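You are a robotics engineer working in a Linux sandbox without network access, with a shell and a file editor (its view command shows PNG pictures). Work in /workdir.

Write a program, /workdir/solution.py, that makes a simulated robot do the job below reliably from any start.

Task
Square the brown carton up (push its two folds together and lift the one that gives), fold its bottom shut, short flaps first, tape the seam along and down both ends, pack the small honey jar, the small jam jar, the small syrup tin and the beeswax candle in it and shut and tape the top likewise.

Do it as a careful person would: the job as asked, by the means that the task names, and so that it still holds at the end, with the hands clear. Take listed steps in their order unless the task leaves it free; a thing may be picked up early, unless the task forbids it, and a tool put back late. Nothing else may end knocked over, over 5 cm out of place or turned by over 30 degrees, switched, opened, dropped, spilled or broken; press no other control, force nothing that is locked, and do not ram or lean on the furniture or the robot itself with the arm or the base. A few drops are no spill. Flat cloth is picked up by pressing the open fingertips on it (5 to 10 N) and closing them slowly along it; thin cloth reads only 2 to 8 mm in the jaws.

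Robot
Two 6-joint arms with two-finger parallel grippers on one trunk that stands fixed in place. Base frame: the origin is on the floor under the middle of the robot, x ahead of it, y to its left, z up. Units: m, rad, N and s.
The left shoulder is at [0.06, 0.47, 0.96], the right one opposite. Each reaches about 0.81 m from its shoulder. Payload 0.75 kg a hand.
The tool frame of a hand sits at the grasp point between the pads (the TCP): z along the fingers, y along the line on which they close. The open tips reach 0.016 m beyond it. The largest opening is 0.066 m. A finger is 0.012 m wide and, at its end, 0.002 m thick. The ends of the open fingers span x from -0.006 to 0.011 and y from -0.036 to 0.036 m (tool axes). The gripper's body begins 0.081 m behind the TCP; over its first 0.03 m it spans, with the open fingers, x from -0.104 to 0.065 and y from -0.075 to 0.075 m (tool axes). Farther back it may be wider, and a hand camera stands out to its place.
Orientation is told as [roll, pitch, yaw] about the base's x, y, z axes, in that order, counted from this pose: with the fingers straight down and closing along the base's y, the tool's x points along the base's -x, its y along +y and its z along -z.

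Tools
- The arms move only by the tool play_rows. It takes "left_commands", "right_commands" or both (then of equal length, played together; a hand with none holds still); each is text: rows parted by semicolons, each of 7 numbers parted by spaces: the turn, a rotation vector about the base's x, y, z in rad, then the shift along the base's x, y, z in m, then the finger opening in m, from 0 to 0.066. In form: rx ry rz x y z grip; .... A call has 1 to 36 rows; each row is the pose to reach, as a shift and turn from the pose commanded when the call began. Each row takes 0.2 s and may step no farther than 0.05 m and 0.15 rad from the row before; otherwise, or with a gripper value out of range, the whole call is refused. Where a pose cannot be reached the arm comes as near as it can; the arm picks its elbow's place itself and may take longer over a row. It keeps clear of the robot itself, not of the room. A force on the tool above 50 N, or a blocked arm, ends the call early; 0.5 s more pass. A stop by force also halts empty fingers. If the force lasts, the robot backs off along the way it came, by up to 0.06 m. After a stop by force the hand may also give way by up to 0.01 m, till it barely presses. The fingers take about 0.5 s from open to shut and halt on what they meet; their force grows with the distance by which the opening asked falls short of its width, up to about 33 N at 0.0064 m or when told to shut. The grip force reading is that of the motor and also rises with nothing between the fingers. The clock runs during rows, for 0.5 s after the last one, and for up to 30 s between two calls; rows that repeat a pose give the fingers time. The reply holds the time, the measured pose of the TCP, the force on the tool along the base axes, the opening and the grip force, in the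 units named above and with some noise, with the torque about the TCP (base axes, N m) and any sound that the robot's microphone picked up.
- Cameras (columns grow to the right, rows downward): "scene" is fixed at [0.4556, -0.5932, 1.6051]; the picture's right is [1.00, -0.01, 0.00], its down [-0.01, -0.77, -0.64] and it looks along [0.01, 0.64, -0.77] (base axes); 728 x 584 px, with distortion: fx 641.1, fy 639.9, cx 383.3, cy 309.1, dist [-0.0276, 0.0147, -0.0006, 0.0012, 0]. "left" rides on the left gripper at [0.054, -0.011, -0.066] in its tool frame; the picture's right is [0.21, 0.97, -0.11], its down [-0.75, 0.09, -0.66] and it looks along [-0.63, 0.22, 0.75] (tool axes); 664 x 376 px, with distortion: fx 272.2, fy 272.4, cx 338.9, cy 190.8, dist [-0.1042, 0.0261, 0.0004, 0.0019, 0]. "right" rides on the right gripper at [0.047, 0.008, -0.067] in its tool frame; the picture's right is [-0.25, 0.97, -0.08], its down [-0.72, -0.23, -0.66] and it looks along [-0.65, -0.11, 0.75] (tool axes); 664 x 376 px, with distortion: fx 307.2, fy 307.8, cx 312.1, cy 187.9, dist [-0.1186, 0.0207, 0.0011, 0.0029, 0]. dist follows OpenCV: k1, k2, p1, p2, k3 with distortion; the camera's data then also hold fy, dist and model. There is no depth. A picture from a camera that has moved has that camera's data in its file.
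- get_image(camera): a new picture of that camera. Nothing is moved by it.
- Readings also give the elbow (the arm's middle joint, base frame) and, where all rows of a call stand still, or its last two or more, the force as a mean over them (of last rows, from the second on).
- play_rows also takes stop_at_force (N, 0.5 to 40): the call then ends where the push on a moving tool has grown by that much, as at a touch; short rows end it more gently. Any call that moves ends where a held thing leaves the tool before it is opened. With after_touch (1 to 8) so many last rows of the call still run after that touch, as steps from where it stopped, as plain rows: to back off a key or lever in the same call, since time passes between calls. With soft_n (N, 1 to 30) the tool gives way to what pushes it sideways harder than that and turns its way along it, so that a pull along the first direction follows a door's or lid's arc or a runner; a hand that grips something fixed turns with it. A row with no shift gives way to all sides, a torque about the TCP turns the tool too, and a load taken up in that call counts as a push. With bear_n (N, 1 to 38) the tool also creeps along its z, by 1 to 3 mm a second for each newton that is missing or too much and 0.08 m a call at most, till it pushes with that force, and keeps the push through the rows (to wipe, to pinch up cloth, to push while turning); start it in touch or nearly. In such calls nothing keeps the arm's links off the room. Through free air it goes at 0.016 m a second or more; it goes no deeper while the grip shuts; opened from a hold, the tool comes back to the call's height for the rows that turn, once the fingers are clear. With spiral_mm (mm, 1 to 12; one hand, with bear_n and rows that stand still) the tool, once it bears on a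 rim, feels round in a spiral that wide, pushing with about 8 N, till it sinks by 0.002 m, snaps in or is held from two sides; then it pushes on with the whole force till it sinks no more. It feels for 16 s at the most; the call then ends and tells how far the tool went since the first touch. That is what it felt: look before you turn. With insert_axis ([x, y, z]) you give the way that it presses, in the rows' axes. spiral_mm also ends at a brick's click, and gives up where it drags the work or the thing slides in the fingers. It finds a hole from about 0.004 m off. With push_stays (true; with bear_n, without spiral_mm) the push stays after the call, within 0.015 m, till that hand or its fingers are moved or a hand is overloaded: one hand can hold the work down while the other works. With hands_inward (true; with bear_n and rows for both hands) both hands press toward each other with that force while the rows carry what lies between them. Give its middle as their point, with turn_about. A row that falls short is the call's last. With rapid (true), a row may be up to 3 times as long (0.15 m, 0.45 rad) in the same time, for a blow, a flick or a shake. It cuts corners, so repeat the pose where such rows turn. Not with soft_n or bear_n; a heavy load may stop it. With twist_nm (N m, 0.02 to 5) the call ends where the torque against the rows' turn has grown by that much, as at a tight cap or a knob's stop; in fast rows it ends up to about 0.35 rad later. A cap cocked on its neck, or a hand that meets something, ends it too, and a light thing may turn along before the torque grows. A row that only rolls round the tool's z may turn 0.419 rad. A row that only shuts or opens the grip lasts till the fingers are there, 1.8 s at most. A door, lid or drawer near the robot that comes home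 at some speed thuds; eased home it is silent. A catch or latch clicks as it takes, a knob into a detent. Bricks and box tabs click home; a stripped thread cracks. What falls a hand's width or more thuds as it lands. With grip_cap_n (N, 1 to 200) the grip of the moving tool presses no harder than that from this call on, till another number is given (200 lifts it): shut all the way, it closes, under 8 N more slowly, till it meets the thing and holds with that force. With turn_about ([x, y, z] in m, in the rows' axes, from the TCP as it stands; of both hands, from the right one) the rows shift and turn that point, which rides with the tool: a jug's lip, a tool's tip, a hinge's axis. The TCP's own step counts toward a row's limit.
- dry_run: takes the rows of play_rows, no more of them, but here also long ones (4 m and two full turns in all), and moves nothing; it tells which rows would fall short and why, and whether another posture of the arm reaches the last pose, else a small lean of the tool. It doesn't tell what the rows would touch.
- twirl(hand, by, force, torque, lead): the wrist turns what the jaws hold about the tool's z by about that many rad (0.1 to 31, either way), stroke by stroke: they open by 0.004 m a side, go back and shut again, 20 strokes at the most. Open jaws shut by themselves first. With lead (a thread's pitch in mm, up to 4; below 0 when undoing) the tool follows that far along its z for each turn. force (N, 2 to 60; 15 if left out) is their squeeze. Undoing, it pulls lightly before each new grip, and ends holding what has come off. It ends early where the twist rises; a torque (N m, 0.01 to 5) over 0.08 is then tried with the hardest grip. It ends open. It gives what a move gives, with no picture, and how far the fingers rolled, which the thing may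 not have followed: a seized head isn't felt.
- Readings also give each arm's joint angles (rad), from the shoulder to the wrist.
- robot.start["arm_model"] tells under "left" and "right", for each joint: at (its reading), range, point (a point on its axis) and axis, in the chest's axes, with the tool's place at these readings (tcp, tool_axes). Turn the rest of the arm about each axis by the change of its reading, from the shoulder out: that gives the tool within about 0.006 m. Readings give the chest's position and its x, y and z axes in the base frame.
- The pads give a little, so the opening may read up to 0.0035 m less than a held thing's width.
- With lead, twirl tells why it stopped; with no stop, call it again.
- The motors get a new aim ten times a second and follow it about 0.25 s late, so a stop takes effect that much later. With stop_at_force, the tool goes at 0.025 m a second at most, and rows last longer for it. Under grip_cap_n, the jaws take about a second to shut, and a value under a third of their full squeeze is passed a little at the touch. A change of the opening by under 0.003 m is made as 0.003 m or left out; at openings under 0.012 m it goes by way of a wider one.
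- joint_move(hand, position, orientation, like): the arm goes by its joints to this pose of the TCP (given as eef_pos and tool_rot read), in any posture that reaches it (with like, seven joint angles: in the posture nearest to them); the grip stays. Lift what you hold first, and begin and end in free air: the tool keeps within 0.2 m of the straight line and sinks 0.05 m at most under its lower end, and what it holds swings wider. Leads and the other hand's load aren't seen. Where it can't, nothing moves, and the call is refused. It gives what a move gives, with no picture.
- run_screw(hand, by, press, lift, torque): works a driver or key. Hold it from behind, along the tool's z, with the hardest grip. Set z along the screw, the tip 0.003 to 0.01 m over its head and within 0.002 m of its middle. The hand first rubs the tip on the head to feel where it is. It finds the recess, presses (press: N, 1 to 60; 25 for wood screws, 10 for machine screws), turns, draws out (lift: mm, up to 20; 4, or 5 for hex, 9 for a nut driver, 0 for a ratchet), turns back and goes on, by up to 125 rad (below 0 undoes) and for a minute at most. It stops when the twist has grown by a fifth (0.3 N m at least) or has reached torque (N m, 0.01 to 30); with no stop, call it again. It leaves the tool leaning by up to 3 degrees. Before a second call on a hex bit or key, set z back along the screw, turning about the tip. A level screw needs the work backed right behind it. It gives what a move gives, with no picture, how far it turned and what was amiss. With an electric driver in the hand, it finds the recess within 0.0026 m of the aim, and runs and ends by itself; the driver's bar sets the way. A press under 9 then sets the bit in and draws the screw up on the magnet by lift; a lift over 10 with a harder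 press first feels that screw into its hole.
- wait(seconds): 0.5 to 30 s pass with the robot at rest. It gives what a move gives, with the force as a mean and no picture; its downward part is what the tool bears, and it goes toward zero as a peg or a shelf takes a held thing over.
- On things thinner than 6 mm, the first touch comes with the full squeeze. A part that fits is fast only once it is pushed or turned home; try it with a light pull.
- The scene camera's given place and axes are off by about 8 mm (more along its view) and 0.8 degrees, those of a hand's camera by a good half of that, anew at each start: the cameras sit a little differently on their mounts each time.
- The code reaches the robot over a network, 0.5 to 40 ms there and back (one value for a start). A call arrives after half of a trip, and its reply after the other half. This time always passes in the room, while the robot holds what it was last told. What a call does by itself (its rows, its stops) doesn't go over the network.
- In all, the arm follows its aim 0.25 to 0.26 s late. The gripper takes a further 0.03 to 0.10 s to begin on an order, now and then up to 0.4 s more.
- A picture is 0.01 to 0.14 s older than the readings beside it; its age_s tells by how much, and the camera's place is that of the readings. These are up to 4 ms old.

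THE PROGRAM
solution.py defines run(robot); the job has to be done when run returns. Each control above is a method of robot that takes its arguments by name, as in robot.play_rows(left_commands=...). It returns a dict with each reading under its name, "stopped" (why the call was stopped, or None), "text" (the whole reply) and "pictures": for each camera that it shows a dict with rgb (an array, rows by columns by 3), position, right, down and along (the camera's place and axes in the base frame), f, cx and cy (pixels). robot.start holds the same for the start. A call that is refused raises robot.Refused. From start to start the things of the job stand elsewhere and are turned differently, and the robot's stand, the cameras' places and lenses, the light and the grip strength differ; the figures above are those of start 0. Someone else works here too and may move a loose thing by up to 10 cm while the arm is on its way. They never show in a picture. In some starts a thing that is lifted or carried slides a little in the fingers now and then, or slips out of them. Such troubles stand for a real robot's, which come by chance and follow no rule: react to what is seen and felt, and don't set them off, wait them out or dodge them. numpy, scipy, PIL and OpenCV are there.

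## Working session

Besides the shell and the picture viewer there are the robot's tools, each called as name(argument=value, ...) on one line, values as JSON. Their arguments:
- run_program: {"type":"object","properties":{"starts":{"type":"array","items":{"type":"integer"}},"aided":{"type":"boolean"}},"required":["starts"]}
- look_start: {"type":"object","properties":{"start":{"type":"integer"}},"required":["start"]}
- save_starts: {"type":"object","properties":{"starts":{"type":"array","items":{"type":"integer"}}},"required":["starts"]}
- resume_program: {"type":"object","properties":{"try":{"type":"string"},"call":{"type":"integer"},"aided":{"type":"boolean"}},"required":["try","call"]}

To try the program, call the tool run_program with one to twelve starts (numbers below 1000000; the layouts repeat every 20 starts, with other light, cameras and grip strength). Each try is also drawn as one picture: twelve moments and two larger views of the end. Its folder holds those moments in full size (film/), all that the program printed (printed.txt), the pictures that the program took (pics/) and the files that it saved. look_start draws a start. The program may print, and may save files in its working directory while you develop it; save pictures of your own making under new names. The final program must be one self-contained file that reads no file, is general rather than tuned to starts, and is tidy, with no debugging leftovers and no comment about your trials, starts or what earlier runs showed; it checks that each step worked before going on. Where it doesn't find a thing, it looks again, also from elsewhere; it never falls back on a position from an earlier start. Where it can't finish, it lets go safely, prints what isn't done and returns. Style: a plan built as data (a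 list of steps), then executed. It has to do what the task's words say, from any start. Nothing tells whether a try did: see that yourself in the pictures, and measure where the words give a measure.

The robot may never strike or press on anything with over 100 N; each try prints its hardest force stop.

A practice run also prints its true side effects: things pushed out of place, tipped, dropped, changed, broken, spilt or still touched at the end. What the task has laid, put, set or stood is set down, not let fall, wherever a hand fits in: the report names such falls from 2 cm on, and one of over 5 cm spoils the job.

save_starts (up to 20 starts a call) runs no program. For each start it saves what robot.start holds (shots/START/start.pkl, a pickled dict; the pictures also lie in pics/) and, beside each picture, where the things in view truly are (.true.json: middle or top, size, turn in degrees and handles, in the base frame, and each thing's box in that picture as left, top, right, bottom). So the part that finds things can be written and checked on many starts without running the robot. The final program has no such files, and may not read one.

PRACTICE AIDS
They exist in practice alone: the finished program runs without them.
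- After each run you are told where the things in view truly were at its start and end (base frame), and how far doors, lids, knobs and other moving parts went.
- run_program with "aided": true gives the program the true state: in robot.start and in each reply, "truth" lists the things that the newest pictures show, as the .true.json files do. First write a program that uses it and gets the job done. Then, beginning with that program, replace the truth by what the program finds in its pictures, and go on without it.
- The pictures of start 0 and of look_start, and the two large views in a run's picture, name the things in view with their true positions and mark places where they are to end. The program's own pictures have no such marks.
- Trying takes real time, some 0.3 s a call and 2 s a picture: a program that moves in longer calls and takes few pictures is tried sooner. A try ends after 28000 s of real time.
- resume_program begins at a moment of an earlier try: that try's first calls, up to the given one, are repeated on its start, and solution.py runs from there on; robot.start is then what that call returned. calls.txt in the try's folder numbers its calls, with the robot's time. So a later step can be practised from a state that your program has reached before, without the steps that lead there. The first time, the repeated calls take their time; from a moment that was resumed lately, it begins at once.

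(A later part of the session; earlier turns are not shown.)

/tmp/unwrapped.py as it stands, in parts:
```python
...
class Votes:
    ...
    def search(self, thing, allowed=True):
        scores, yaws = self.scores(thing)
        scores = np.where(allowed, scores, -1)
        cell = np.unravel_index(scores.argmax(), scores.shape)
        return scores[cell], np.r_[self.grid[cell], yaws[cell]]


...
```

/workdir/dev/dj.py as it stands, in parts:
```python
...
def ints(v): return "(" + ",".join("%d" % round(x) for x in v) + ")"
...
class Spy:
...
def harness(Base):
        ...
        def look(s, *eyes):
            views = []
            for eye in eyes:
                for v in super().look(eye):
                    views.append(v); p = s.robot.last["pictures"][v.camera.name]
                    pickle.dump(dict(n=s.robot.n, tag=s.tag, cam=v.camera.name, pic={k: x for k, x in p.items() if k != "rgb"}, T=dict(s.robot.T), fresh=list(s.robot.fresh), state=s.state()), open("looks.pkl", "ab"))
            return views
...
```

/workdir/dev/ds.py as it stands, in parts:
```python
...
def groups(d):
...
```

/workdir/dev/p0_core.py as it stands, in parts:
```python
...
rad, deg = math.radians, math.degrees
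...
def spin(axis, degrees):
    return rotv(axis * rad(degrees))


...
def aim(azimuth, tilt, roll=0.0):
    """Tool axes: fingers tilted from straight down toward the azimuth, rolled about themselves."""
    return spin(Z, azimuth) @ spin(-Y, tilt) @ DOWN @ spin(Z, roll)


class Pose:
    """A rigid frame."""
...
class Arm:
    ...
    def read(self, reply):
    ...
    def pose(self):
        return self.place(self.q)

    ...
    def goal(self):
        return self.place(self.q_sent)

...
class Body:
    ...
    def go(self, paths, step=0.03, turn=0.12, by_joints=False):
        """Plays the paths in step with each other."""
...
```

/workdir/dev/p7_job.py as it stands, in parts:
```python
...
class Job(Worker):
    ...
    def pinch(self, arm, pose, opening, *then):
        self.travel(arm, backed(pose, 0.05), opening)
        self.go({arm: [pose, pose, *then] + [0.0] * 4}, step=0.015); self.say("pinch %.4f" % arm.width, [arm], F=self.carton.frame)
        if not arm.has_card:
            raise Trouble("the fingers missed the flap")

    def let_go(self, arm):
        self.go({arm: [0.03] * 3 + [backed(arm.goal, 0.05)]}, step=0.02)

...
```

```bash
cd /workdir; cut -c1-200 runs/115_start815/notes.txt | sed -n 1,60p | grep -v "^again\|^fit"; grep "^L" runs/115_start815/trace.txt | sed -n 58,80p | cut -c1-170
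```

```text
flat 0.40 1284 0.17
MARK survey call 58 t=65.8
easiest <lambda> (0, 0, 32) 0.1
easiest <lambda> (0,) 0.1
picked honey jar right w0.051 score 0.75 24.1
put honey jar (-2,-1,0)
picked candle left w0.043 score 1.25 24.1
put candle (-2,-2,0)
MARK parked call 80 t=118.5
touch L(0,129,2) e(0,-1,1) F(-17,9,12) R(-1,-274,26) e(-1,1,-1) F(-6,-2,4) 
touch L(1,129,2) e(1,1,1) F(-16,9,11) R(-1,-272,25) e(-1,0,-2) F(-7,-3,5) 
touch L(2,128,2) e(2,2,2) F(-17,10,11) R(1,-269,27) e(1,-1,-2) F(-4,-2,0) 
touch L(3,127,3) e(3,3,3) F(-17,11,14) R(0,-265,27) e(0,-1,-2) F(-6,-3,4) 
touch L(3,126,3) e(3,4,4) F(-19,14,15) R(0,-261,27) e(0,0,-2) F(-8,-3,4) 
touch L(4,124,3) e(6,8,4) F(-11,12,11) R(-1,-259,28) e(0,-1,-3) F(-6,-4,0) 
touch L(5,122,3) e(18,32,-4) F(-6,26,8) R(0,-260,29) e(6,-20,-8) F(-8,-25,4) 
TEXT 90 stopped in row 11 (left hand): the force on the tool passed its limit at 50 N (the readings are from after the stop); the commanded pose is now the measured one
TROUBLE square the carton up [1586, 1561, 1547, 233, 271, 2256, 1189] the move was stopped in row 11 (left hand): the force on the tool passed its limit at 50 N
flat 0.38 297 0.23
easiest <lambda> (0, 0, 32) 0.0
easiest <lambda> (0,) 0.0
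MARK parked call 114 t=159.7
touch L(0,130,3) e(0,0,2) F(-13,7,10) R(0,-275,27) e(0,0,-1) F(-2,-2,3) 
touch L(1,129,3) e(1,1,2) F(-16,10,13) R(0,-270,26) e(0,1,-1) F(-7,-3,4) 
touch L(2,129,3) e(2,3,3) F(-17,10,14) R(0,-268,27) e(0,0,-1) F(-7,-4,4) 
touch L(2,128,2) e(2,4,3) F(-19,12,15) R(0,-264,27) e(0,0,-1) F(-7,-3,4) 
touch L(4,127,2) e(4,5,4) F(-17,13,15) R(0,-261,27) e(0,0,-2) F(-8,-5,3) 
touch L(6,124,3) e(8,8,4) F(-10,11,10) R(1,-259,30) e(2,-2,0) F(-5,-7,2) 
touch L(6,122,3) e(19,31,-3) F(-5,27,8) R(3,-260,30) e(10,-21,-6) F(-4,-25,3) 
TEXT 124 stopped in row 6 (left hand): the force on the tool passed its limit at 50 N (the readings are from after the stop); the commanded pose is now the measured one
TROUBLE square the carton up [1586, 1561, 1547, 233, 271, 2256, 1189] the move was stopped in row 6 (left hand): the force on the tool passed its limit at 50 N 
flat 0.38 291 0.24
easiest <lambda> (0, 0, 32) 0.0
easiest <lambda> (0,) 0.0
MARK parked call 148 t=199.9
touch L(-1,129,3) e(-1,-1,2) F(-16,9,12) R(-3,-276,25) e(-3,-1,-3) F(-8,-3,4) 
touch L(0,128,3) e(0,0,2) F(-16,9,12) R(0,-272,25) e(0,0,-2) F(-8,-3,5) 
touch L(0,128,3) e(0,2,3) F(-16,10,13) R(0,-269,26) e(0,-1,-3) F(-1,-2,0) 
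touch L(2,127,3) e(2,3,4) F(-17,12,15) R(-1,-265,27) e(-1,-1,-3) F(-4,-3,-1) 
touch L(2,127,3) e(2,5,4) F(-19,13,15) R(0,-261,28) e(0,0,-3) F(-7,-4,1) 
touch L(4,124,3) e(6,7,4) F(-9,10,10) R(-1,-259,28) e(0,-2,-3) F(-8,-6,2) 
touch L(6,122,3) e(18,30,-3) F(-6,24,10) R(0,-260,28) e(7,-22,-9) F(-8,-24,5) 
TEXT 158 stopped in row 2 (left hand): the force on the tool passed its limit at 50 N (the readings are from after the stop); the commanded pose is now the measured one
TROUBLE square the carton up [1586, 1561, 1547, 233, 271, 2256, 1189] the move was stopped in row 2 (left hand): the force on the tool passed its limit at 50 N 
flat 0.37 280 0.22
easiest <lambda> (0, 0, 32) 0.0
easiest <lambda> (0,) 0.0
MARK parked call 183 t=240.1
touch L(0,130,3) e(0,0,2) F(-15,8,12) R(0,-275,27) e(0,0,-1) F(-6,-2,5) 
touch L(1,129,3) e(1,1,2) F(-10,7,10) R(-1,-272,27) e(-1,0,-1) F(-7,-5,4) 
touch L(1,129,3) e(1,3,3) F(-15,11,14) R(0,-269,26) e(0,-1,-2) F(-8,-3,4) 
touch L(2,128,3) e(2,4,4) F(-16,13,16) R(1,-265,27) e(1,0,-1) F(-7,-3,2) 
touch L(2,127,3) e(2,5,5) F(-16,15,17) R(2,-262,27) e(2,-1,-2) F(-3,-3,4) 
touch L(4,125,3) e(6,8,4) F(-11,13,13) R(-1,-258,28) e(0,-1,-3) F(-5,-3,-1) 
touch L(5,123,3) e(17,30,-3) F(-9,26,10) R(1,-259,29) e(8,-22,-8) F(-10,-24,5) 
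TEXT 193 stopped in row 1 (left hand): the force on the tool passed its limit at 50 N (the readings are from after the stop); the commanded pose is now the measured one
TROUBLE square the carton up [1586, 1561, 1547, 233, 271, 2256, 1189] the move was stopped in row 1 (left hand): the force on the tool passed its limit at 50 N 
flat 0.37 273 0.23
L 95 (280,440,1030) (-2,1,-1) q(-15,-45,206,6,154,-15) (0,0,1,1,0,0) F(4,-1,0) w0.0659/0
L 96 (280,440,1030) (-2,1,-1) q(-15,-45,206,6,154,-15) (0,0,1,1,0,0) F(3,-1,-1) w0.0659/0
L 97 (280,440,1030) (-2,1,-1) q(-15,-45,206,6,154,-15) (0,0,1,1,0,0) F(3,-1,-1) w0.0659/0
L 99 (260,330,1030) (-1,2,-2) q(-63,-38,200,6,152,-63) (0,-1,1,0,-1,1) F(-6,5,-4) w0.0659/0
L 101 (400,300,1030) (0,3,-1) q(-48,7,154,6,154,-49) (1,-1,1,0,-1,0) F(-9,4,-6) w0.0659/0
L 103 (530,320,1040) (1,2,-1) q(-34,43,99,8,164,-34) (0,0,0,0,0,0) F(-15,4,-7) w0.0659/0
L 105 (280,440,1030) (-1,2,1) q(-15,-45,206,6,154,-15) (1,-1,0,0,0,1) F(8,-1,4) w0.0659/0
L 107 (280,440,1030) (-1,2,1) q(-15,-45,206,6,154,-15) (1,-1,0,0,0,1) F(8,0,2) w0.0659/0
L 109 (280,440,1030) (-1,2,1) q(-15,-45,206,6,154,-15) (1,-1,0,0,0,1) F(6,0,2) w0.0659/0
L 111 (280,440,1030) (-1,2,1) q(-15,-45,206,6,154,-15) (1,-1,0,0,0,1) F(7,-1,3) w0.0659/0
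L 113 (280,440,1030) (-1,2,1) q(-15,-45,206,6,154,-15) (1,-1,0,0,0,1) F(8,-1,3) w0.0659/0
L 115 (468,120,761) (-1,0,-1) q(-47,80,153,-97,85,38) (0,0,0,0,0,0) F(-10,6,4) w0.0000/18
L 116 (468,120,761) (-1,0,-1) q(-47,80,153,-97,85,38) (0,0,0,0,0,0) F(-9,6,5) w0.0000/18
L 117 (468,120,732) (0,0,2) q(-47,87,151,-101,82,44) (0,0,0,0,0,0) F(-12,9,10) w0.0000/18
L 118 (468,118,732) (1,1,2) q(-48,88,150,-101,82,44) (0,0,0,0,0,-1) F(-14,12,13) w0.0000/19
L 119 (468,116,731) (2,3,3) q(-48,88,150,-101,82,44) (1,-1,0,1,0,-1) F(-16,12,14) w0.0000/18
L 120 (468,114,730) (3,4,3) q(-48,88,149,-101,82,43) (1,-1,0,1,0,-1) F(-17,15,15) w0.0000/18
L 121 (467,112,729) (4,4,4) q(-49,89,149,-101,82,43) (1,-1,0,1,0,-1) F(-15,15,15) w0.0000/18
L 122 (465,107,730) (9,6,4) q(-50,89,149,-102,82,43) (2,0,-1,1,1,-1) F(-8,12,10) w0.0000/18
L 123 (451,83,737) (23,28,-3) q(-54,89,148,-108,84,43) (6,0,0,3,0,1) F(-2,27,8) w0.0000/19
L 124 (451,83,737) (23,28,-4) q(-54,89,148,-108,84,43) (6,0,-1,3,0,1) F(-2,2,1) w0.0000/19
L 125 (474,111,733) (-1,0,0) q(-47,89,148,-105,84,45) (0,0,0,1,0,1) F(-4,2,1) w0.0000/19
L 126 (477,142,776) (-2,0,-4) q(-41,77,155,-98,90,42) (0,1,0,0,1,0) F(10,-6,-6) w0.0000/18
```

```bash
cd /workdir; cat dev/p5_robot.py; grep -n "class Arm" -A135 dev/p0_core.py | cut -d- -f2- | cut -c1-170
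```

```text
# ---------------------------------------------------------------- keeping clear

FINGER_BALLS = vec((0, 0, -0.005, 0.005), (0, 0.003, -0.025, 0.011), (0, 0.006, -0.05, 0.016), (0, 0.008, -0.075, 0.022))
RAIL_BALLS = vec((0.016, 0.062, -0.11, 0.016), (-0.016, 0.062, -0.11, 0.016), (0, 0.03, -0.115, 0.03))
BODY_BALLS = vec((-0.088, 0, -0.131, 0.03), (-0.05, 0, -0.145, 0.022), (0.05, 0, -0.093, 0.021),
                 (0, 0, -0.135, 0.036), (0, 0, -0.18, 0.036), (0, 0, -0.216, 0.036))
STAND = Solid(Pose((0, 0, 0.4)), (0.18, 0.62, 0.435))


def carried(balls, pose):
    return np.column_stack([pose @ balls[:, :3], balls[:, 3]])


def hand_balls(pose, opening):
    """The hand as rows of (x, y, z, radius)."""
    half = np.vstack([FINGER_BALLS + (0, opening / 2, 0, 0), RAIL_BALLS])
    return carried(np.vstack([half, half * (1, -1, 1, 1), BODY_BALLS]), pose)


def arm_balls(arm, q, opening):
    """The hand, what it holds, and the links."""
    pose = arm.place(q)
    wrist = pose @ vec(0, 0, -0.216)
    elbow = arm.shoulder + rotv(Z * q[0]) @ vec(math.sin(q[1] + CRANK), 0, math.cos(q[1] + CRANK)) * UPPER_ARM
    links = np.column_stack([stroke(wrist, elbow, 7)[1:], np.full(6, 0.034)])
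    return np.vstack([hand_balls(pose, opening), carried(arm.bulk, pose), links])


def gaps(balls, solids):
    """How near the balls come to each solid."""
    return np.array([np.min(solid.distance(balls[:, :3]) - balls[:, 3]) for solid in solids])


def gap(balls, solids):
    return gaps(balls, solids).min(initial=1.0)


class Balls:
    """Balls as an obstacle."""

    def __init__(self, balls):
        self.balls = balls

    def distance(self, points):
        return np.min(np.linalg.norm(points[:, None] - self.balls[:, :3], axis=-1) - self.balls[:, 3], axis=1)


def ease(arm, pose, near=RELAXED):
    """How far the joints stay from their ends, and the wrist from straight, at this pose; below 0 it is out of reach."""
    q = arm.joints(pose, near)
    return min(np.min(q - JOINT_LOW), np.min(JOINT_HIGH - q), q[4] * np.sign(near[4]) - LEAST_BEND - 0.04)


def route(arm, end, opening, solids, margin=0.02, dodges=()):
    """Postures that lead the arm from its aim to the end posture by straight ways of the joints, clear of the solids."""
    start = arm.q_sent
    needed = np.minimum.reduce([gaps(arm_balls(arm, q, opening), solids) - 0.004 for q in (start, end)] + [np.full(len(solids), margin)])
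    stops = []
    for q in (start, end):
        pose = arm.place(q)
        inward = unit((arm.shoulder - pose.p) * (1, 1, 0))
        for shift in (pose.R[:, 2] * -0.05, Z * 0.04, Z * 0.1 + inward * 0.02, Z * 0.18 + inward * 0.06, Z * 0.1 + inward * 0.12,
                      Z * 0.26 + inward * 0.12, *dodges):
            stops.append(arm.joints(pose + shift, q))
        stops += [np.r_[q[0], lift, elbow, q[3:]] for lift, elbow in ((-0.6, 2.1), (-0.4, 1.6), (-0.9, 2.0))]
    nodes = [start, end] + [q for q in stops if np.all((q > JOINT_LOW) & (q < JOINT_HIGH)) and q[4] * np.sign(start[4]) > 0.2]

    def is_clear(a, b):
        between = np.linspace(a, b, 3 + int(np.sum(np.abs(b - a) * JOINT_SWEEP) / 0.02))
        return np.all(gaps(np.vstack([arm_balls(arm, q, opening) for q in between]), solids) >= needed)

    def length(i, j):
        return norm((nodes[i] - nodes[j]) * JOINT_SWEEP) + 0.02

    queue, reached = [(0.0, 0.0, [0])], set()
    while queue:
        _, so_far, path = heapq.heappop(queue)
        if path[-1] in reached or (len(path) > 1 and not is_clear(nodes[path[-2]], nodes[path[-1]])):
            continue
        if path[-1] == 1:
            return [nodes[i] for i in path[1:]]
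        reached.add(path[-1])
        for i in set(range(len(nodes))) - reached:
            heapq.heappush(queue, (so_far + length(path[-1], i) + length(i, 1), so_far + length(path[-1], i), path + [i]))
    return None
100:class Arm:
    """One arm. Its poses are those of the point between the fingertips, as they truly lie."""

    def __init__(self, name, start):
        self.name = name
        self.side = 1 if name == "left" else -1
        self.shoulder = vec(0.06, 0.47 * self.side, 0.96)
        self.errors = np.zeros(12)
        self.load = (0.0, np.zeros(3))
        self.bulk = np.zeros((0, 4))
        self.read(start)
        self.hold_here()
        self.grip = min(self.width, OPEN) if start[name + "_gripper_force"] < 4 else 0.0

    def read(self, reply):
        name = self.name
        self.reading = Pose(reply[name + "_eef_pos"],
                            Rotation.from_euler("xyz", reply[name + "_tool_rot"]).as_matrix() @ DOWN)
        near = np.array(reply[name + "_joint angles"])[[0, 1, 3, 4, 5, 6]]
        near[[0, 3, 5]] *= -self.side
        self.q = self.solve(self.reading, near) if abs(near[4]) > 0.3 and near[2] > 0.6 else near
        self.force = np.array(reply[name + "_contact_force"])
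        self.width = reply[name + "_grip_width"]

    def hold_here(self):
        """After a stop the robot holds the arm by an aim of its own, which is only roughly known till the next swing."""
        self.q_sent, self.lead, self.adrift = self.q, np.zeros(6), True
        self.sent = self.command(self.q)

    def levers(self, q, point):
        """The arm of a weight at this point of the tool about each joint."""
        height = (self.chain(q) @ point)[2]
        return np.array([height - (self.chain(q + d) @ point)[2] for d in np.eye(6) * 1e-5]) / 1e-5

    def command(self, q):
        """Takes q as the next aim; returns the pose to ask for, ahead of the joints' friction and sag."""
        self.lead = np.clip(self.lead + (q - self.q_sent) / 0.0015, -1, 1)
        self.q_sent = q
        own = self.levers(q, vec(0, 0, -0.11))
        sag = JOINT_SAG * own + self.load[0] * self.levers(q, self.load[1]) / JOINT_STIFFNESS
        return self.chain(q - sag + self.lead * (JOINT_DRAG + JOINT_DRAG_BY_LEVER * np.abs(own)))

    def chain(self, q):
        """The TCP as the motors would read it at these joint angles."""
        waist = rotv(Z * q[0])
        forearm = waist @ rotv(Y * (q[1] + q[2]))
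        R = forearm @ rotv(Z * q[3]) @ rotv(Y * q[4]) @ rotv(Z * q[5])
        upper = waist @ vec(math.sin(q[1] + CRANK), 0, math.cos(q[1] + CRANK))
        return Pose(self.shoulder + upper * UPPER_ARM + forearm[:, 2] * FOREARM + R[:, 2] * WRIST_TO_TCP, R)

    def solve(self, tcp, near):
        wrist = tcp.p - tcp.R[:, 2] * WRIST_TO_TCP - self.shoulder
        d = min(max(norm(wrist), 0.05), UPPER_ARM + FOREARM - 1e-5)
        waist = math.atan2(wrist[1], wrist[0])
        lift = (math.atan2(norm(wrist[:2]), wrist[2]) - CRANK
                - math.acos((UPPER_ARM ** 2 + d * d - FOREARM ** 2) / (2 * UPPER_ARM * d)))
        elbow = CRANK + math.acos((d * d - UPPER_ARM ** 2 - FOREARM ** 2) / (2 * UPPER_ARM * FOREARM))
        M = (rotv(Z * waist) @ rotv(Y * (lift + elbow))).T @ tcp.R
        twist, bend = math.atan2(M[1, 2], M[0, 2]), math.acos(min(1.0, max(-1.0, M[2, 2])))
        roll = math.atan2(M[2, 1], -M[2, 0])
        if near[4] < 0:
            twist, bend, roll = wrap(twist + np.pi), -bend, wrap(roll + np.pi)
        return vec(waist, lift, elbow, twist, bend, roll)

    def place(self, q, errors=None):
        """The true fingertip pose at these joint readings."""
        e = self.errors if errors is None else errors
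        return self.chain(q + e[:6]) @ Pose(R=rotv(e[6:9])) @ TIP + e[9:12]

    def joints(self, pose, near=RELAXED):
        e = self.errors
        return self.solve((pose + -e[9:12]) @ TIP.inv() @ Pose(R=rotv(-e[6:9])), near) - e[:6]

    def pressing(self, pose, force, point=(0, 0, 0)):
        """The aim that makes the soft joints push with this force where the tool's point is stopped at the pose."""
        q = self.joints(pose, self.q_sent)
        torque = np.array([(self.place(q + d) @ point - self.place(q) @ point) @ force for d in np.eye(6) * 1e-5]) / 1e-5
        return self.place(q + torque / JOINT_STIFFNESS)

    def strain(self, q):
        """The torque that the arm's weight and its load put on the shoulder."""
        own = 6.05 * math.sin(q[1] + 0.165) + 3.43 * math.sin(q[1] + q[2])
        return own + self.load[0] * self.levers(q, self.load[1])[1]

    @property
    def pose(self):
        return self.place(self.q)

    @property
    def goal(self):
        return self.place(self.q_sent)

    @property
    def has_card(self):
        return 0.001 < self.width < 0.006


def waypoint(point, pose, opening):
    """The point as a pair of pose and opening; what it leaves out stays as it was."""
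    return point if isinstance(point, tuple) else (point, opening) if isinstance(point, Pose) else (pose, point)


class Body:
    """Both arms, moved through lists of waypoints: poses, openings, or (pose, opening) pairs."""

    heard = ""

    def __init__(self, robot):
        self.robot = robot
        self.left, self.right = (Arm(name, robot.start) for name in HANDS)
        self.arms = (self.left, self.right)
        self.reply = robot.start

    def go(self, paths, step=0.03, turn=0.12, by_joints=False):
        """Plays the paths in step with each other."""
        rows = {arm: [] for arm in paths}
        now = {arm: (arm.goal, arm.q_sent, arm.grip) for arm in paths}
        for i in range(max(map(len, paths.values()))):
            ends = {arm: waypoint(path[min(i, len(path) - 1)], now[arm][0], now[arm][2]) for arm, path in paths.items()}
            count = max(math.ceil(max(norm(end.p - now[arm][0].p) / step,
                                      norm(logr(end.R @ now[arm][0].R.T)) / turn, 1) - 1e-3)
                        for arm, (end, _) in ends.items())
            for _ in range(8):
                legs = {arm: self.leg(arm, *now[arm][:2], ends[arm][0], count, by_joints) for arm in paths}
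                haste = max(self.haste(arm, [now[arm][1]] + leg) for arm, leg in legs.items())
                if haste <= 1:
                    break
                count = math.ceil(count * min(haste, 1.6))
            else:
                raise Trouble("a path passes a posture that the wrist cannot follow")
            for arm, leg in legs.items():
                rows[arm] += [(q, ends[arm][1]) for q in leg]
                now[arm] = (ends[arm][0], leg[-1], ends[arm][1])
        self.play(rows)

    @staticmethod
```

```bash
cd /workdir; sed -n 234,300p dev/p0_core.py; grep -n "pack:d:3" runs/115_start813/notes.txt; sed -n '/MARK pack:d:3/,$p' runs/115_start813/notes.txt | cut -c1-170 | grep -v "^fit\|^easiest" | head -40
```

```text
    @staticmethod
    def leg(arm, start, q, end, count, by_joints):
        leg = []
        last = arm.joints(end, q) if by_joints else None
        for i in range(1, count + 1):
            if by_joints:
                leg.append(q + (last - q) * i / count)
            else:
                leg.append(arm.joints(start.blend(end, i / count), leg[-1] if leg else q))
            if (np.any(leg[-1] < np.minimum(JOINT_LOW, q - 1e-3)) or np.any(leg[-1] > np.maximum(JOINT_HIGH, q + 1e-3))
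                    or abs(leg[-1][4]) < min(LEAST_BEND, abs(q[4]) - 1e-3)):
                raise Trouble(f"the {arm.name} arm does not reach {end.p.round(3)} (joints {leg[-1].round(2)})")
        return leg

    @staticmethod
    def haste(arm, leg):
        """The largest step of a leg, as a share of what one row may take."""
        poses = [arm.chain(q) for q in leg]
        return max([np.abs(np.diff(leg, axis=0) / (2 * JOINT_PACE)).max()]
                   + [max(norm(b.p - a.p) / 0.047, norm(logr(b.R @ a.R.T)) / 0.143) for a, b in zip(poses, poses[1:])])

    def play(self, rows):
        arms = list(rows)
        table = [[(arm.sent, arm.grip) for arm in arms]]
        for row in zip(*rows.values()):
            last, new = table[-1], [(arm.command(q), grip) for arm, (q, grip) in zip(arms, row)]
            parts = max(math.ceil(max(norm(b.p - a.p) / 0.049, norm(logr(b.R @ a.R.T)) / 0.147, 1))
                        for (a, _), (b, _) in zip(last, new))
            table += [[(a.blend(b, (i + 1) / parts), grip) for (a, _), (b, grip) in zip(last, new)] for i in range(parts)]
        for first in range(1, len(table), 36):
            commands = {}
            for arm, path in zip(arms, zip(*table[first:first + 36])):
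                commands[arm.name + "_commands"] = "; ".join(
                    " ".join(f"{n:.5f}" for n in (*logr(pose.R @ arm.sent.R.T), *(pose.p - arm.sent.p), grip))
                    for pose, grip in path)
                arm.sent, arm.grip = path[-1]
            self.take(self.robot.play_rows(**commands))

    def swing(self, arm, pose, near=RELAXED):
        """Goes by the joints, also into another posture of the wrist."""
        q = arm.joints(pose, near)
        arm.sent, arm.adrift = arm.command(q), False
        like = np.insert(q * vec(-arm.side, 1, 1, -arm.side, 1, -arm.side), 2, 0)
        self.take(self.robot.joint_move(hand=arm.name, position=arm.sent.p.tolist(), like=like.tolist(),
                                        orientation=Rotation.from_matrix(arm.sent.R @ DOWN).as_euler("xyz").tolist()))

    def take(self, reply):
        self.reply = reply
        self.heard += "".join(line for line in reply["text"].splitlines() if line.startswith("heard"))
        for arm in self.arms:
            arm.read(reply)
        if reply["stopped"]:
            for arm in self.arms:
                arm.hold_here()
            raise Trouble(f"the move was {reply['stopped']}")

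    def settle(self, targets, tolerance=0.002, tries=3):
        """Trims the commands till the soft arms truly stand at their targets."""
        for _ in range(tries):
            paths = {}
            for arm, target in targets.items():
                shift, turn = target.p - arm.pose.p, logr(target.R @ arm.pose.R.T)
                if norm(shift) > 0.04:
                    raise Trouble(f"the {arm.name} hand is held up")
                if norm(shift) > tolerance or norm(turn) > 12 * tolerance:
                    paths[arm] = [Pose(arm.goal.p + 0.9 * shift, rotv(0.8 * turn) @ arm.goal.R)]
209:MARK pack:d:3 call 330 t=676.4
MARK pack:d:3 call 330 t=676.4
pinch 0.0023 L(-96,42,106) e(0,0,-1) F(-8,10,3) 
TEXT 333 stopped in row 15 (left hand): the force on the tool passed its limit at 50 N (the readings are from after the stop); the commanded pose is now the measured one
TROUBLE fold the top's first short flap [1733, 1726, 1716, 1644, 233, 271, 2256, 1189] the move was stopped in row 15 (left hand): the force on the tool passed its limit 
TEXT 334 heard: thud
track moved96 (-9,95,0) yaw3 sh2/2 fl(-10,-1,-8,1)/(-11,1,-9,0)
pinch 0.0023 L(-95,41,107) e(0,0,0) F(-6,10,0) 
drag:1716 L(-102,24,159) e(-7,-18,53) F(-6,-2,31) R(-124,-158,216) e(0,1,1) F(-6,-6,-2) 
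track moved102 (-21,95,0) yaw9 sh3/2 fl(-9,-1,-7,0)/(-10,-1,-8,1)
pinch 0.0025 L(-94,40,107) e(0,-1,0) F(-3,8,4) 
drag:1716 L(-100,23,160) e(-7,-18,53) F(-5,-2,31) R(-124,-157,216) e(0,1,1) F(-6,-6,-2) 
track moved105 (-28,93,0) yaw13 sh3/3 fl(-9,1,-5,0)/(-9,-1,-7,0)
pinch 0.0023 L(-92,41,107) e(0,0,0) F(-2,9,2) 
drag:1716 L(-98,26,158) e(-6,-16,51) F(-4,-1,29) R(-124,-157,216) e(0,1,1) F(-6,-6,-3) 
track moved107 (-31,92,0) yaw14 sh2/3 fl(-9,2,0,0)/(-9,1,-5,0)
pinch 0.0025 L(-87,42,107) e(0,0,0) F(-3,13,1) 
TEXT 374 stopped in row 11 (left hand): the force on the tool passed its limit at 53 N (the readings are from after the stop); the commanded pose is now the measured one
TROUBLE fold the top's first short flap [1733, 1726, 1716, 1644, 233, 271, 2256, 1189] the move was stopped in row 11 (left hand): the force on the tool passed its limit 
TEXT 375 heard: thud
track moved99 (-15,95,0) yaw7 sh3/2 fl(-10,1,4,1)/(-9,2,0,0)
pinch 0.0025 L(-83,40,107) e(0,-1,0) F(-4,9,3) 
TEXT 388 stopped in row 15 (left hand): the force on the tool passed its limit at 50 N (the readings are from after the stop); the commanded pose is now the measured one
TROUBLE fold the top's first short flap [1733, 1726, 1716, 1644, 233, 271, 2256, 1189] the move was stopped in row 15 (left hand): the force on the tool passed its limit 
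TEXT 389 heard: thud
track moved96 (-7,95,0) yaw3 sh2/3 fl(-9,-2,3,3)/(-10,1,4,1)
pinch 0.0025 L(-84,41,107) e(-1,0,0) F(-6,8,2) 
TEXT 402 stopped in row 17 (left hand): the force on the tool passed its limit at 50 N (the readings are from after the stop); the commanded pose is now the measured one
TROUBLE fold the top's first short flap [1733, 1726, 1716, 1644, 233, 271, 2256, 1189] the move was stopped in row 17 (left hand): the force on the tool passed its limit 
TEXT 404 heard: thud
track moved99 (-8,98,0) yaw4 sh2/2 fl(-9,1,4,2)/(-9,-2,3,3)
pinch 0.0025 L(-83,41,107) e(0,0,-1) F(-8,12,0) 
TEXT 416 stopped in row 17 (left hand): the force on the tool passed its limit at 50 N (the readings are from after the stop); the commanded pose is now the measured one
TROUBLE fold the top's first short flap [1733, 1726, 1716, 1644, 233, 271, 2256, 1189] the move was stopped in row 17 (left hand): the force on the tool passed its limit 
TEXT 418 heard: thud
```

```bash
cd /workdir; grep -h "TROUBLE.*force on the tool" runs/1[01][0-9]_*/notes.txt runs/09[5-9]_*/notes.txt | sed 's/the move was stopped in//; s/: the force.*//' | cut -c9-120 | awk '{print}' | sort | cut -c1-110 | uniq -c | sort -rn | head -40; ls runs | awk -F_ '$1>=95' | wc -l
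```

```text
      2 fold the top's first short flap [1733, 1726, 1716, 1644, 233, 271, 2256, 1189]  row 17 (left hand)
      2 fold the top's first short flap [1733, 1726, 1716, 1644, 233, 271, 2256, 1189]  row 15 (left hand)
      1 turn the carton over [2029, 2004, 1211, 233, 271, 2256, 1189]  row 30 (right hand)
      1 turn the carton over [1997, 1972, 1200, 233, 271, 2221, 1178]  row 30 (left hand)
      1 tape the bottom [1970, 1935, 1908, 1883, 233, 271, 2256, 1189]  row 5 (left hand)
      1 take the hands clear the move was stopped (stopped in row 4 (right hand)
      1 take the hands clear the move was stopped (stopped in row 3 (right hand)
      1 square the carton up [1586, 1561, 1547, 233, 271, 2256, 1189]  row 6 (left hand)
      1 square the carton up [1586, 1561, 1547, 233, 271, 2256, 1189]  row 2 (left hand)
      1 square the carton up [1586, 1561, 1547, 233, 271, 2256, 1189]  row 11 (left hand)
      1 square the carton up [1586, 1561, 1547, 233, 271, 2256, 1189]  row 1 (left hand)
      1 square the carton up [1586, 1558, 1547, 233, 271, 2256, 1189]  row 5 (left hand)
      1 square the carton up [1562, 1537, 1524, 233, 271, 2210, 1181]  row 2 (left hand)
      1 square the carton up [1559, 1534, 1521, 233, 271, 2207, 1178]  row 2 (left hand)
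      1 square the carton up [1550, 1525, 1512, 233, 271, 2171, 1173]  row 1 (left hand)
      1 pack the syrup tin the move was stopped (stopped in row 5 (right hand)
      1 pack the jam jar [2060, 1403, 233, 271, 2211, 1178]  row 2 (right hand)
      1 pack the jam jar [2060, 1395, 233, 271, 2211, 1178]  row 8 (right hand)
      1 pack the jam jar [2054, 1200, 233, 271, 2207, 1178]  row 6 (right hand)
      1 pack the jam jar [2054, 1200, 233, 271, 2207, 1178]  row 5 (right hand)
      1 pack the jam jar [2054, 1200, 233, 271, 2207, 1178]  row 4 (right hand)
      1 fold the top's first short flap [1733, 1726, 1716, 1644, 233, 271, 2256, 1189]  row 11 (left hand)
93
```

```bash
cd /workdir; grep "^L" runs/115_start813/trace.txt | awk '$2>=330 && $2<=346' | cut -c1-170; sed -n '/MARK pack:c:2/,/MARK pack:d:3/p' runs/115_start813/notes.txt | cut -c1-150 | grep -v "^fit\|^easiest"; ls runs/115_start813/pics | grep png | awk -F_ '$1>=325 && $1<=345' | tr '\n' ' '; ls runs/115_start813/film
```

```text
L 331 (318,128,935) (0,0,-2) q(-81,1,205,-46,62,120) (0,0,0,0,-1,0) F(2,0,5) w0.0301/0
L 332 (323,103,892) (0,0,-1) q(-85,15,203,-52,50,125) (0,0,0,1,0,-1) F(-7,11,3) w0.0023/33
L 333 (314,2,892) (-4,-9,52) q(-104,35,172,-25,51,78) (-1,-9,-2,-4,2,5) F(2,-8,5) w0.0027/34
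L 334 (310,-7,944) (4,4,-1) q(-104,27,170,-29,53,83) (1,0,1,1,0,0) F(3,-6,2) w0.0295/0
L 335 (280,440,1030) (5,6,-3) q(-15,-46,206,2,149,-14) (3,2,-1,1,0,4) F(8,-2,3) w0.0655/0
L 336 (280,440,1030) (0,2,0) q(-15,-46,206,2,149,-14) (0,0,0,0,0,0) F(8,0,3) w0.0655/0
L 337 (280,440,1030) (0,2,0) q(-15,-46,206,2,149,-14) (0,0,0,0,0,0) F(8,-1,4) w0.0655/0
L 338 (280,440,1030) (0,2,0) q(-15,-46,206,2,149,-14) (0,0,0,0,0,0) F(8,-1,4) w0.0655/0
L 339 (280,440,1030) (0,2,0) q(-15,-46,206,2,149,-14) (0,0,0,0,0,0) F(8,-1,4) w0.0655/0
L 340 (296,126,1001) (1,-1,0) q(-99,0,175,2,105,-2) (0,0,0,1,0,-1) F(-4,9,-2) w0.0655/0
L 342 (296,126,1001) (1,-2,0) q(-99,0,175,2,105,-2) (0,0,-1,0,0,0) F(-6,8,-4) w0.0655/0
L 345 (296,115,935) (1,0,0) q(-91,-2,208,-32,55,88) (0,0,-1,1,0,-1) F(6,-8,0) w0.0295/0
L 346 (304,91,892) (0,0,0) q(-94,13,205,-37,42,92) (0,0,0,0,0,0) F(-6,10,0) w0.0023/33
MARK pack:c:2 call 300 t=618.0
pinch 0.0023 R(-98,-48,107) e(1,1,1) F(-6,-10,5) 
drag:1716 L(-112,51,214) e(-2,0,-1) F(4,-9,1) R(-96,-47,107) e(2,2,0) F(8,14,-1) 
track moved15 (6,-5,0) yaw-4 sh2/2 fl(-11,1,-11,0)/(-10,0,-12,0)
again 2 True candle 1.34
picked candle left w0.043 score 1.34 33.2
put candle (0,1,-3)
MARK put call 324 t=669.1
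track moved0 (0,0,0) yaw-0 sh2/2 fl(-11,1,-9,0)/(-11,1,-11,0)
MARK pack:d:3 call 330 t=676.4
330_left.png 332_right.png 333_scene.png 339_left.png 341_right.png 342_scene.png 344_left.png 345_scene.png 00_0s.png
01_46s.png
02_115s.png
03_172s.png
04_259s.png
05_365s.png
06_506s.png
07_554s.png
08_618s.png
09_676s.png
10_784s.png
11_925s.png
```

View /workdir/runs/115_start813/film.png

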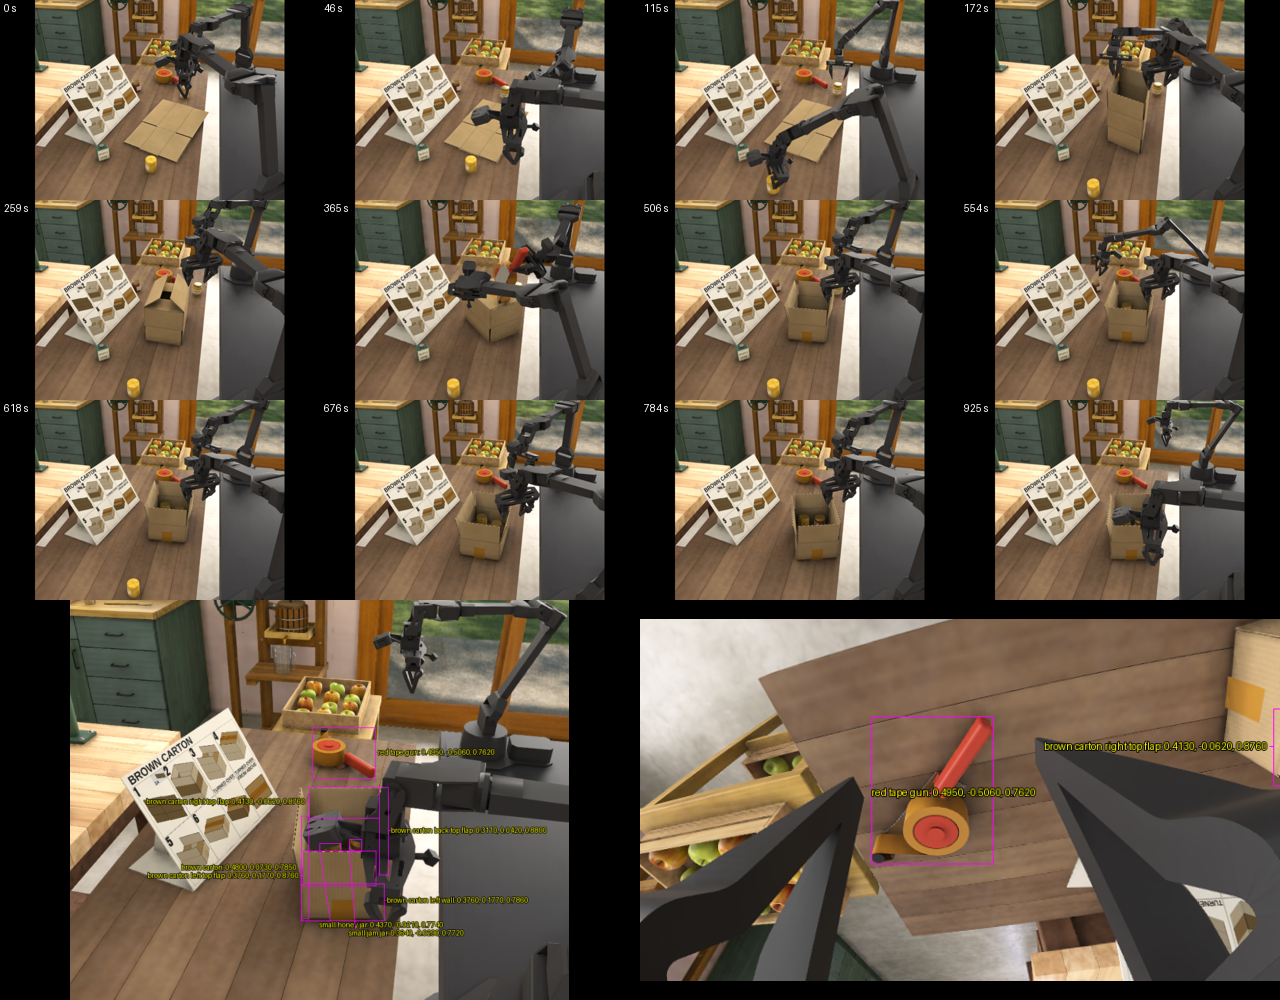

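```bash
cd /workdir; cat > /tmp/dr.py <<'E'
import glob,re,collections
rows=[]
for f in sorted(glob.glob('/workdir/runs/*/notes.txt')):
    run=int(f.split('/')[-2][:3])
    if run<85: continue
    tag=None; pin=None; L=open(f).read().split('\n')
    for i,l in enumerate(L):
        if l.startswith('MARK') and l.split()[1] not in ('put','across','aslant','gun','start','laid','parked'): tag=l.split()[1]
        if l.startswith('pinch'): pin=l
        if l.startswith('drag:'):
            a=pin.split()[2][0]; m=re.search(a+r'\(([-\d,]+)\) e\(([-\d,]+)\) F\(([-\d,]+)\)',l)
            p,e,F=[list(map(int,g.split(','))) for g in m.groups()]
            t=next((x for x in L[i:i+6] if x.startswith('track')),'track moved-1')
            rows.append((f.split('/')[-2],tag,a,p,e,F,int(t.split()[1][5:])))
by=collections.defaultdict(list)
for r in rows: by[(r[1],r[2],'near' if r[3][0]<0 else 'far')].append(r)
for k,v in sorted(by.items(),key=lambda kv:str(kv[0])):
    print(k,len(v),'ez',sorted(r[4][2] for r in v)[::-1][:14],'moved',sorted(r[6] for r in v)[::-1][:8])
for r in rows:
    if r[4][2]>7 and '813' not in r[0]: print(r)
E
python3 /tmp/dr.py
```

```text
('flare', 'L', 'near') 20 ez [2, 2, 2, 1, 1, 1, 1, 1, 1, 0, 0, 0, 0, 0] moved [9, 6, 5, 5, 4, 4, 4, 4]
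('flare', 'R', 'near') 1 ez [1] moved [1]
('fold_long', 'R', 'far') 39 ez [1, 1, 1, 1, 1, 1, 0, 0, 0, 0, 0, 0, 0, 0] moved [5, 5, 4, 4, 3, 3, 3, 3]
('fold_long:top', 'L', 'near') 3 ez [-1, -1, -1] moved [5, 4, 3]
('fold_long:top', 'R', 'far') 33 ez [0, 0, 0, 0, 0, 0, 0, 0, 0, 0, 0, 0, 0, 0] moved [47, 34, 31, 27, 12, 11, 11, 10]
('fold_long:top', 'R', 'near') 4 ez [-1, -1, -2, -2] moved [15, 6, 5, 2]
('pack:a:0', 'L', 'near') 17 ez [2, 2, 1, 1, 1, 1, 1, 0, 0, 0, 0, 0, 0, 0] moved [19, 15, 15, 14, 9, 8, 6, 6]
('pack:a:0', 'R', 'near') 14 ez [1, 1, 1, 0, 0, 0, 0, 0, 0, 0, 0, -1, -1, -2] moved [17, 9, 6, 4, 4, 4, 3, 3]
('pack:b:1', 'L', 'near') 7 ez [2, 1, 1, 1, 0, 0, -1] moved [20, 11, 3, 3, 1, 1, 1]
('pack:b:1', 'R', 'near') 8 ez [1, 0, 0, 0, 0, -1, -1, -1] moved [15, 8, 5, 5, 3, 2, 2, 1]
('pack:c:2', 'L', 'near') 15 ez [2, 2, 1, 1, 1, 1, 1, 1, 1, 1, 0, 0, 0, 0] moved [23, 9, 8, 8, 6, 5, 4, 4]
('pack:c:2', 'R', 'near') 14 ez [1, 1, 1, 1, 0, 0, 0, 0, 0, 0, -1, -1, -2, -2] moved [35, 16, 15, 12, 6, 6, 5, 4]
('pack:d:3', 'L', 'near') 20 ez [53, 53, 51, 2, 1, 1, 1, 1, 1, 1, 1, 0, 0, 0] moved [107, 105, 102, 24, 12, 9, 5, 5]
```

```bash
cd /workdir/dev; cat mkx; tail -5 dj.py | cut -c1-200; sed -n 328,336p ../runs/115_start813/calls.txt | cut -c1-100; cat > x.py <<'E'
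def run(robot):
    j = harness(Job)(robot); L = j.left; c = j.carton; F = c.frame
    for along, tilt in ((0.045, 30), (0.09, 20)):
        hinge = Pose(c.hinge(2)[0], spin(Y, deg(c.flaps[2])))
        g = F @ hinge @ Pose((0, along, 0.057), aim(-90, tilt, 0))
        j.pinch(L, g, 0.03)
        for d in (0.005, 0.01, 0.015, 0.02, 0.03, 0.0):
            j.go({L: [g + Y * -d] * 2}, step=0.01); j.look("scene"); T = j.robot.fresh
            print(along, d, ints((L.pose.p - L.goal.p) * 1000), ints(L.force), [(n[0], ints(np.array(T[n + " wall"]["centre"]) * 1000)) for n in ("left", "right", "back") if n + " wall" in T])
        j.let_go(L)
E
./mkx x.py
```

```text
#!/bin/bash
# mkx file.py : dev solution = parts + harness + experiment file
cd /workdir/dev; cat p[0-9]_*.py dj.py "$@" > ../solution.py; python3 -m py_compile ../solution.py; date
        if name not in j.done:
            if not carry_out(j, step): print("NOT DONE", name); break
            j.done.append(name); j.mark(name)
        if name == last: print("reached", last); break
    return j
328 676.4 s play_rows
329 676.4 s get_image
330 676.4 s get_image
331 680.4 s play_rows
332 682.9 s play_rows
333 686.3 s play_rows
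334 687.8 s play_rows
335 691.4 s play_rows
336 692.2 s joint_move
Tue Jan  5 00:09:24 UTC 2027
```

resume_program(try="115_start813", call=330, aided=true)

```text
start 813: the program ran to its end; ended at 702 s after 30 calls; force stops 0; side effects: none; picture: runs/116_start813/film.png
truly, at the start (base frame, m): brown carton middle [0.444, 0.042, 0.735], turned -107.0 degrees; small honey jar middle [0.374, -0.336, 0.767], turned 171.0 degrees; brown carton inside top [0.402, 0.055, 0.821], turned -107.0 degrees; small jam jar middle [0.673, -0.358, 0.764], turned -95.0 degrees; small syrup tin middle [0.667, 0.221, 0.768], turned -142.0 degrees; beeswax candle middle [0.449, 0.247, 0.763], turned 96.0 degrees; brown carton back bottom flap middle [0.305, -0.094, 0.745], turned to 0.0 degrees (shut 90.0, open 0.0); brown carton back wall middle [0.395, -0.121, 0.745], turned to 178.0 degrees (shut 90.0, open 0.0); brown carton left bottom flap middle [0.368, 0.101, 0.742], turned to 0.0 degrees (shut 90.0, open 0.0); brown carton back top flap middle [0.485, -0.148, 0.745], turned to 0.0 degrees (shut 90.0, open 0.0); brown carton front bottom flap middle [0.355, 0.069, 0.735], turned to 0.0 degrees (shut 90.0, open 0.0); brown carton left wall middle [0.455, 0.075, 0.742], turned to 2.0 degrees (shut 90.0, open 0.0); brown carton left top flap middle [0.541, 0.049, 0.742], turned to 0.0 degrees (shut 90.0, open 0.0); brown carton front top flap middle [0.534, 0.014, 0.735], turned to 0.0 degrees (shut 90.0, open 0.0)
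truly, at the end (base frame, m): brown carton middle [0.5, 0.039, 0.785], turned -97.0 degrees; small honey jar middle [0.444, -0.035, 0.774], turned 34.0 degrees; brown carton inside top [0.413, 0.049, 0.741], turned -97.0 degrees; small jam jar middle [0.37, -0.002, 0.771], turned 93.0 degrees; small syrup tin middle [0.454, 0.039, 0.772], turned -131.0 degrees; beeswax candle middle [0.379, 0.061, 0.766], turned -90.0 degrees; brown carton left top flap middle [0.428, 0.167, 0.875], turned to -0.0 degrees (shut 90.0, open 0.0); brown carton back top flap middle [0.319, 0.055, 0.879], turned to -10.2 degrees (shut 90.0, open 0.0); brown carton right top flap middle [0.398, -0.075, 0.875], turned to -0.0 degrees (shut 90.0, open 0.0); brown carton left wall middle [0.428, 0.167, 0.785], turned to 87.8 degrees (shut 90.0, open 0.0); brown carton back wall middle [0.326, 0.054, 0.785], turned to 92.2 degrees (shut 90.0, open 0.0); brown carton front top flap middle [0.508, 0.038, 0.878], turned to -10.8 degrees (shut 90.0, open 0.0); brown carton left bottom flap middle [0.424, 0.124, 0.738], turned to 89.8 degrees (shut 90.0, open 0.0); brown carton back bottom flap middle [0.369, 0.048, 0.735], turned to 90.1 degrees (shut 90.0, open 0.0); brown carton right wall middle [0.398, -0.075, 0.785], turned to 87.8 degrees (shut 90.0, open 0.0); brown carton front bottom flap middle [0.457, 0.044, 0.735], turned to 90.1 degrees (shut 90.0, open 0.0)
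truly, parts that move: brown carton back bottom flap turns from 90 (shut) to 0 (open) degrees: 0 at the start, -2.2 to 90.3 on the way, 90.1 at the end; brown carton back wall turns from 90 (shut) to 0 (open) degrees: 178 at the start, 83.7 to 178 on the way, 92.2 at the end; brown carton left bottom flap turns from 90 (shut) to 0 (open) degrees: 0 at the start, -0.7 to 150.4 on the way, 89.8 at the end; brown carton back top flap turns from 90 (shut) to 0 (open) degrees: 0 at the start, -12.2 to 2.6 on the way, -10.2 at the end; brown carton front bottom flap turns from 90 (shut) to 0 (open) degrees: 0 at the start, -0.7 to 90.3 on the way, 90.1 at the end; brown carton left wall turns from 90 (shut) to 0 (open) degrees: 2 at the start, 2 to 96.3 on the way, 87.8 at the end; brown carton left top flap turns from 90 (shut) to 0 (open) degrees: 0 at the start, 0 to 0 on the way, -0 at the end; brown carton front top flap turns from 90 (shut) to 0 (open) degrees: 0 at the start, -10.9 to 11.4 on the way, -10.8 at the end
resumed 115_start813 pack:d:3 0.0003
0.045 0.005 (2,3,0) (-10,18,5) [('l', '(428,175,786)'), ('r', '(411,-68,785)'), ('b', '(332,57,786)')]
0.045 0.01 (3,7,1) (-12,24,11) [('l', '(428,175,788)'), ('r', '(411,-68,785)'), ('b', '(332,56,787)')]
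0.045 0.015 (4,7,5) (-13,29,16) [('l', '(428,173,794)'), ('r', '(411,-69,785)'), ('b', '(332,55,790)')]
0.045 0.02 (6,6,10) (-14,31,18) [('l', '(428,171,802)'), ('r', '(411,-71,785)'), ('b', '(332,53,793)')]
0.045 0.03 (5,5,19) (-14,31,25) [('l', '(427,167,816)'), ('r', '(410,-74,784)'), ('b', '(332,49,800)')]
0.045 0.0 (0,-2,-2) (8,-13,-4) [('l', '(428,176,785)'), ('r', '(410,-67,785)'), ('b', '(332,58,785)')]
0.09 0.005 (1,4,-1) (-9,17,4) [('l', '(428,176,786)'), ('b', '(332,58,785)')]
0.09 0.01 (3,8,0) (-11,24,8) [('l', '(428,175,787)'), ('b', '(332,57,786)')]
0.09 0.015 (4,11,1) (-12,29,12) [('l', '(428,175,788)'), ('b', '(332,57,787)')]
0.09 0.02 (7,15,3) (-13,34,15) [('l', '(428,175,790)'), ('b', '(332,57,787)')]
0.09 0.03 (3,9,-1) (-9,23,9) [('l', '(427,159,786)'), ('b', '(335,38,786)')]
0.09 0.0 (-1,-5,-1) (8,-14,-4) [('l', '(428,167,785)'), ('r', '(398,-75,785)'), ('b', '(326,54,785)')]
```

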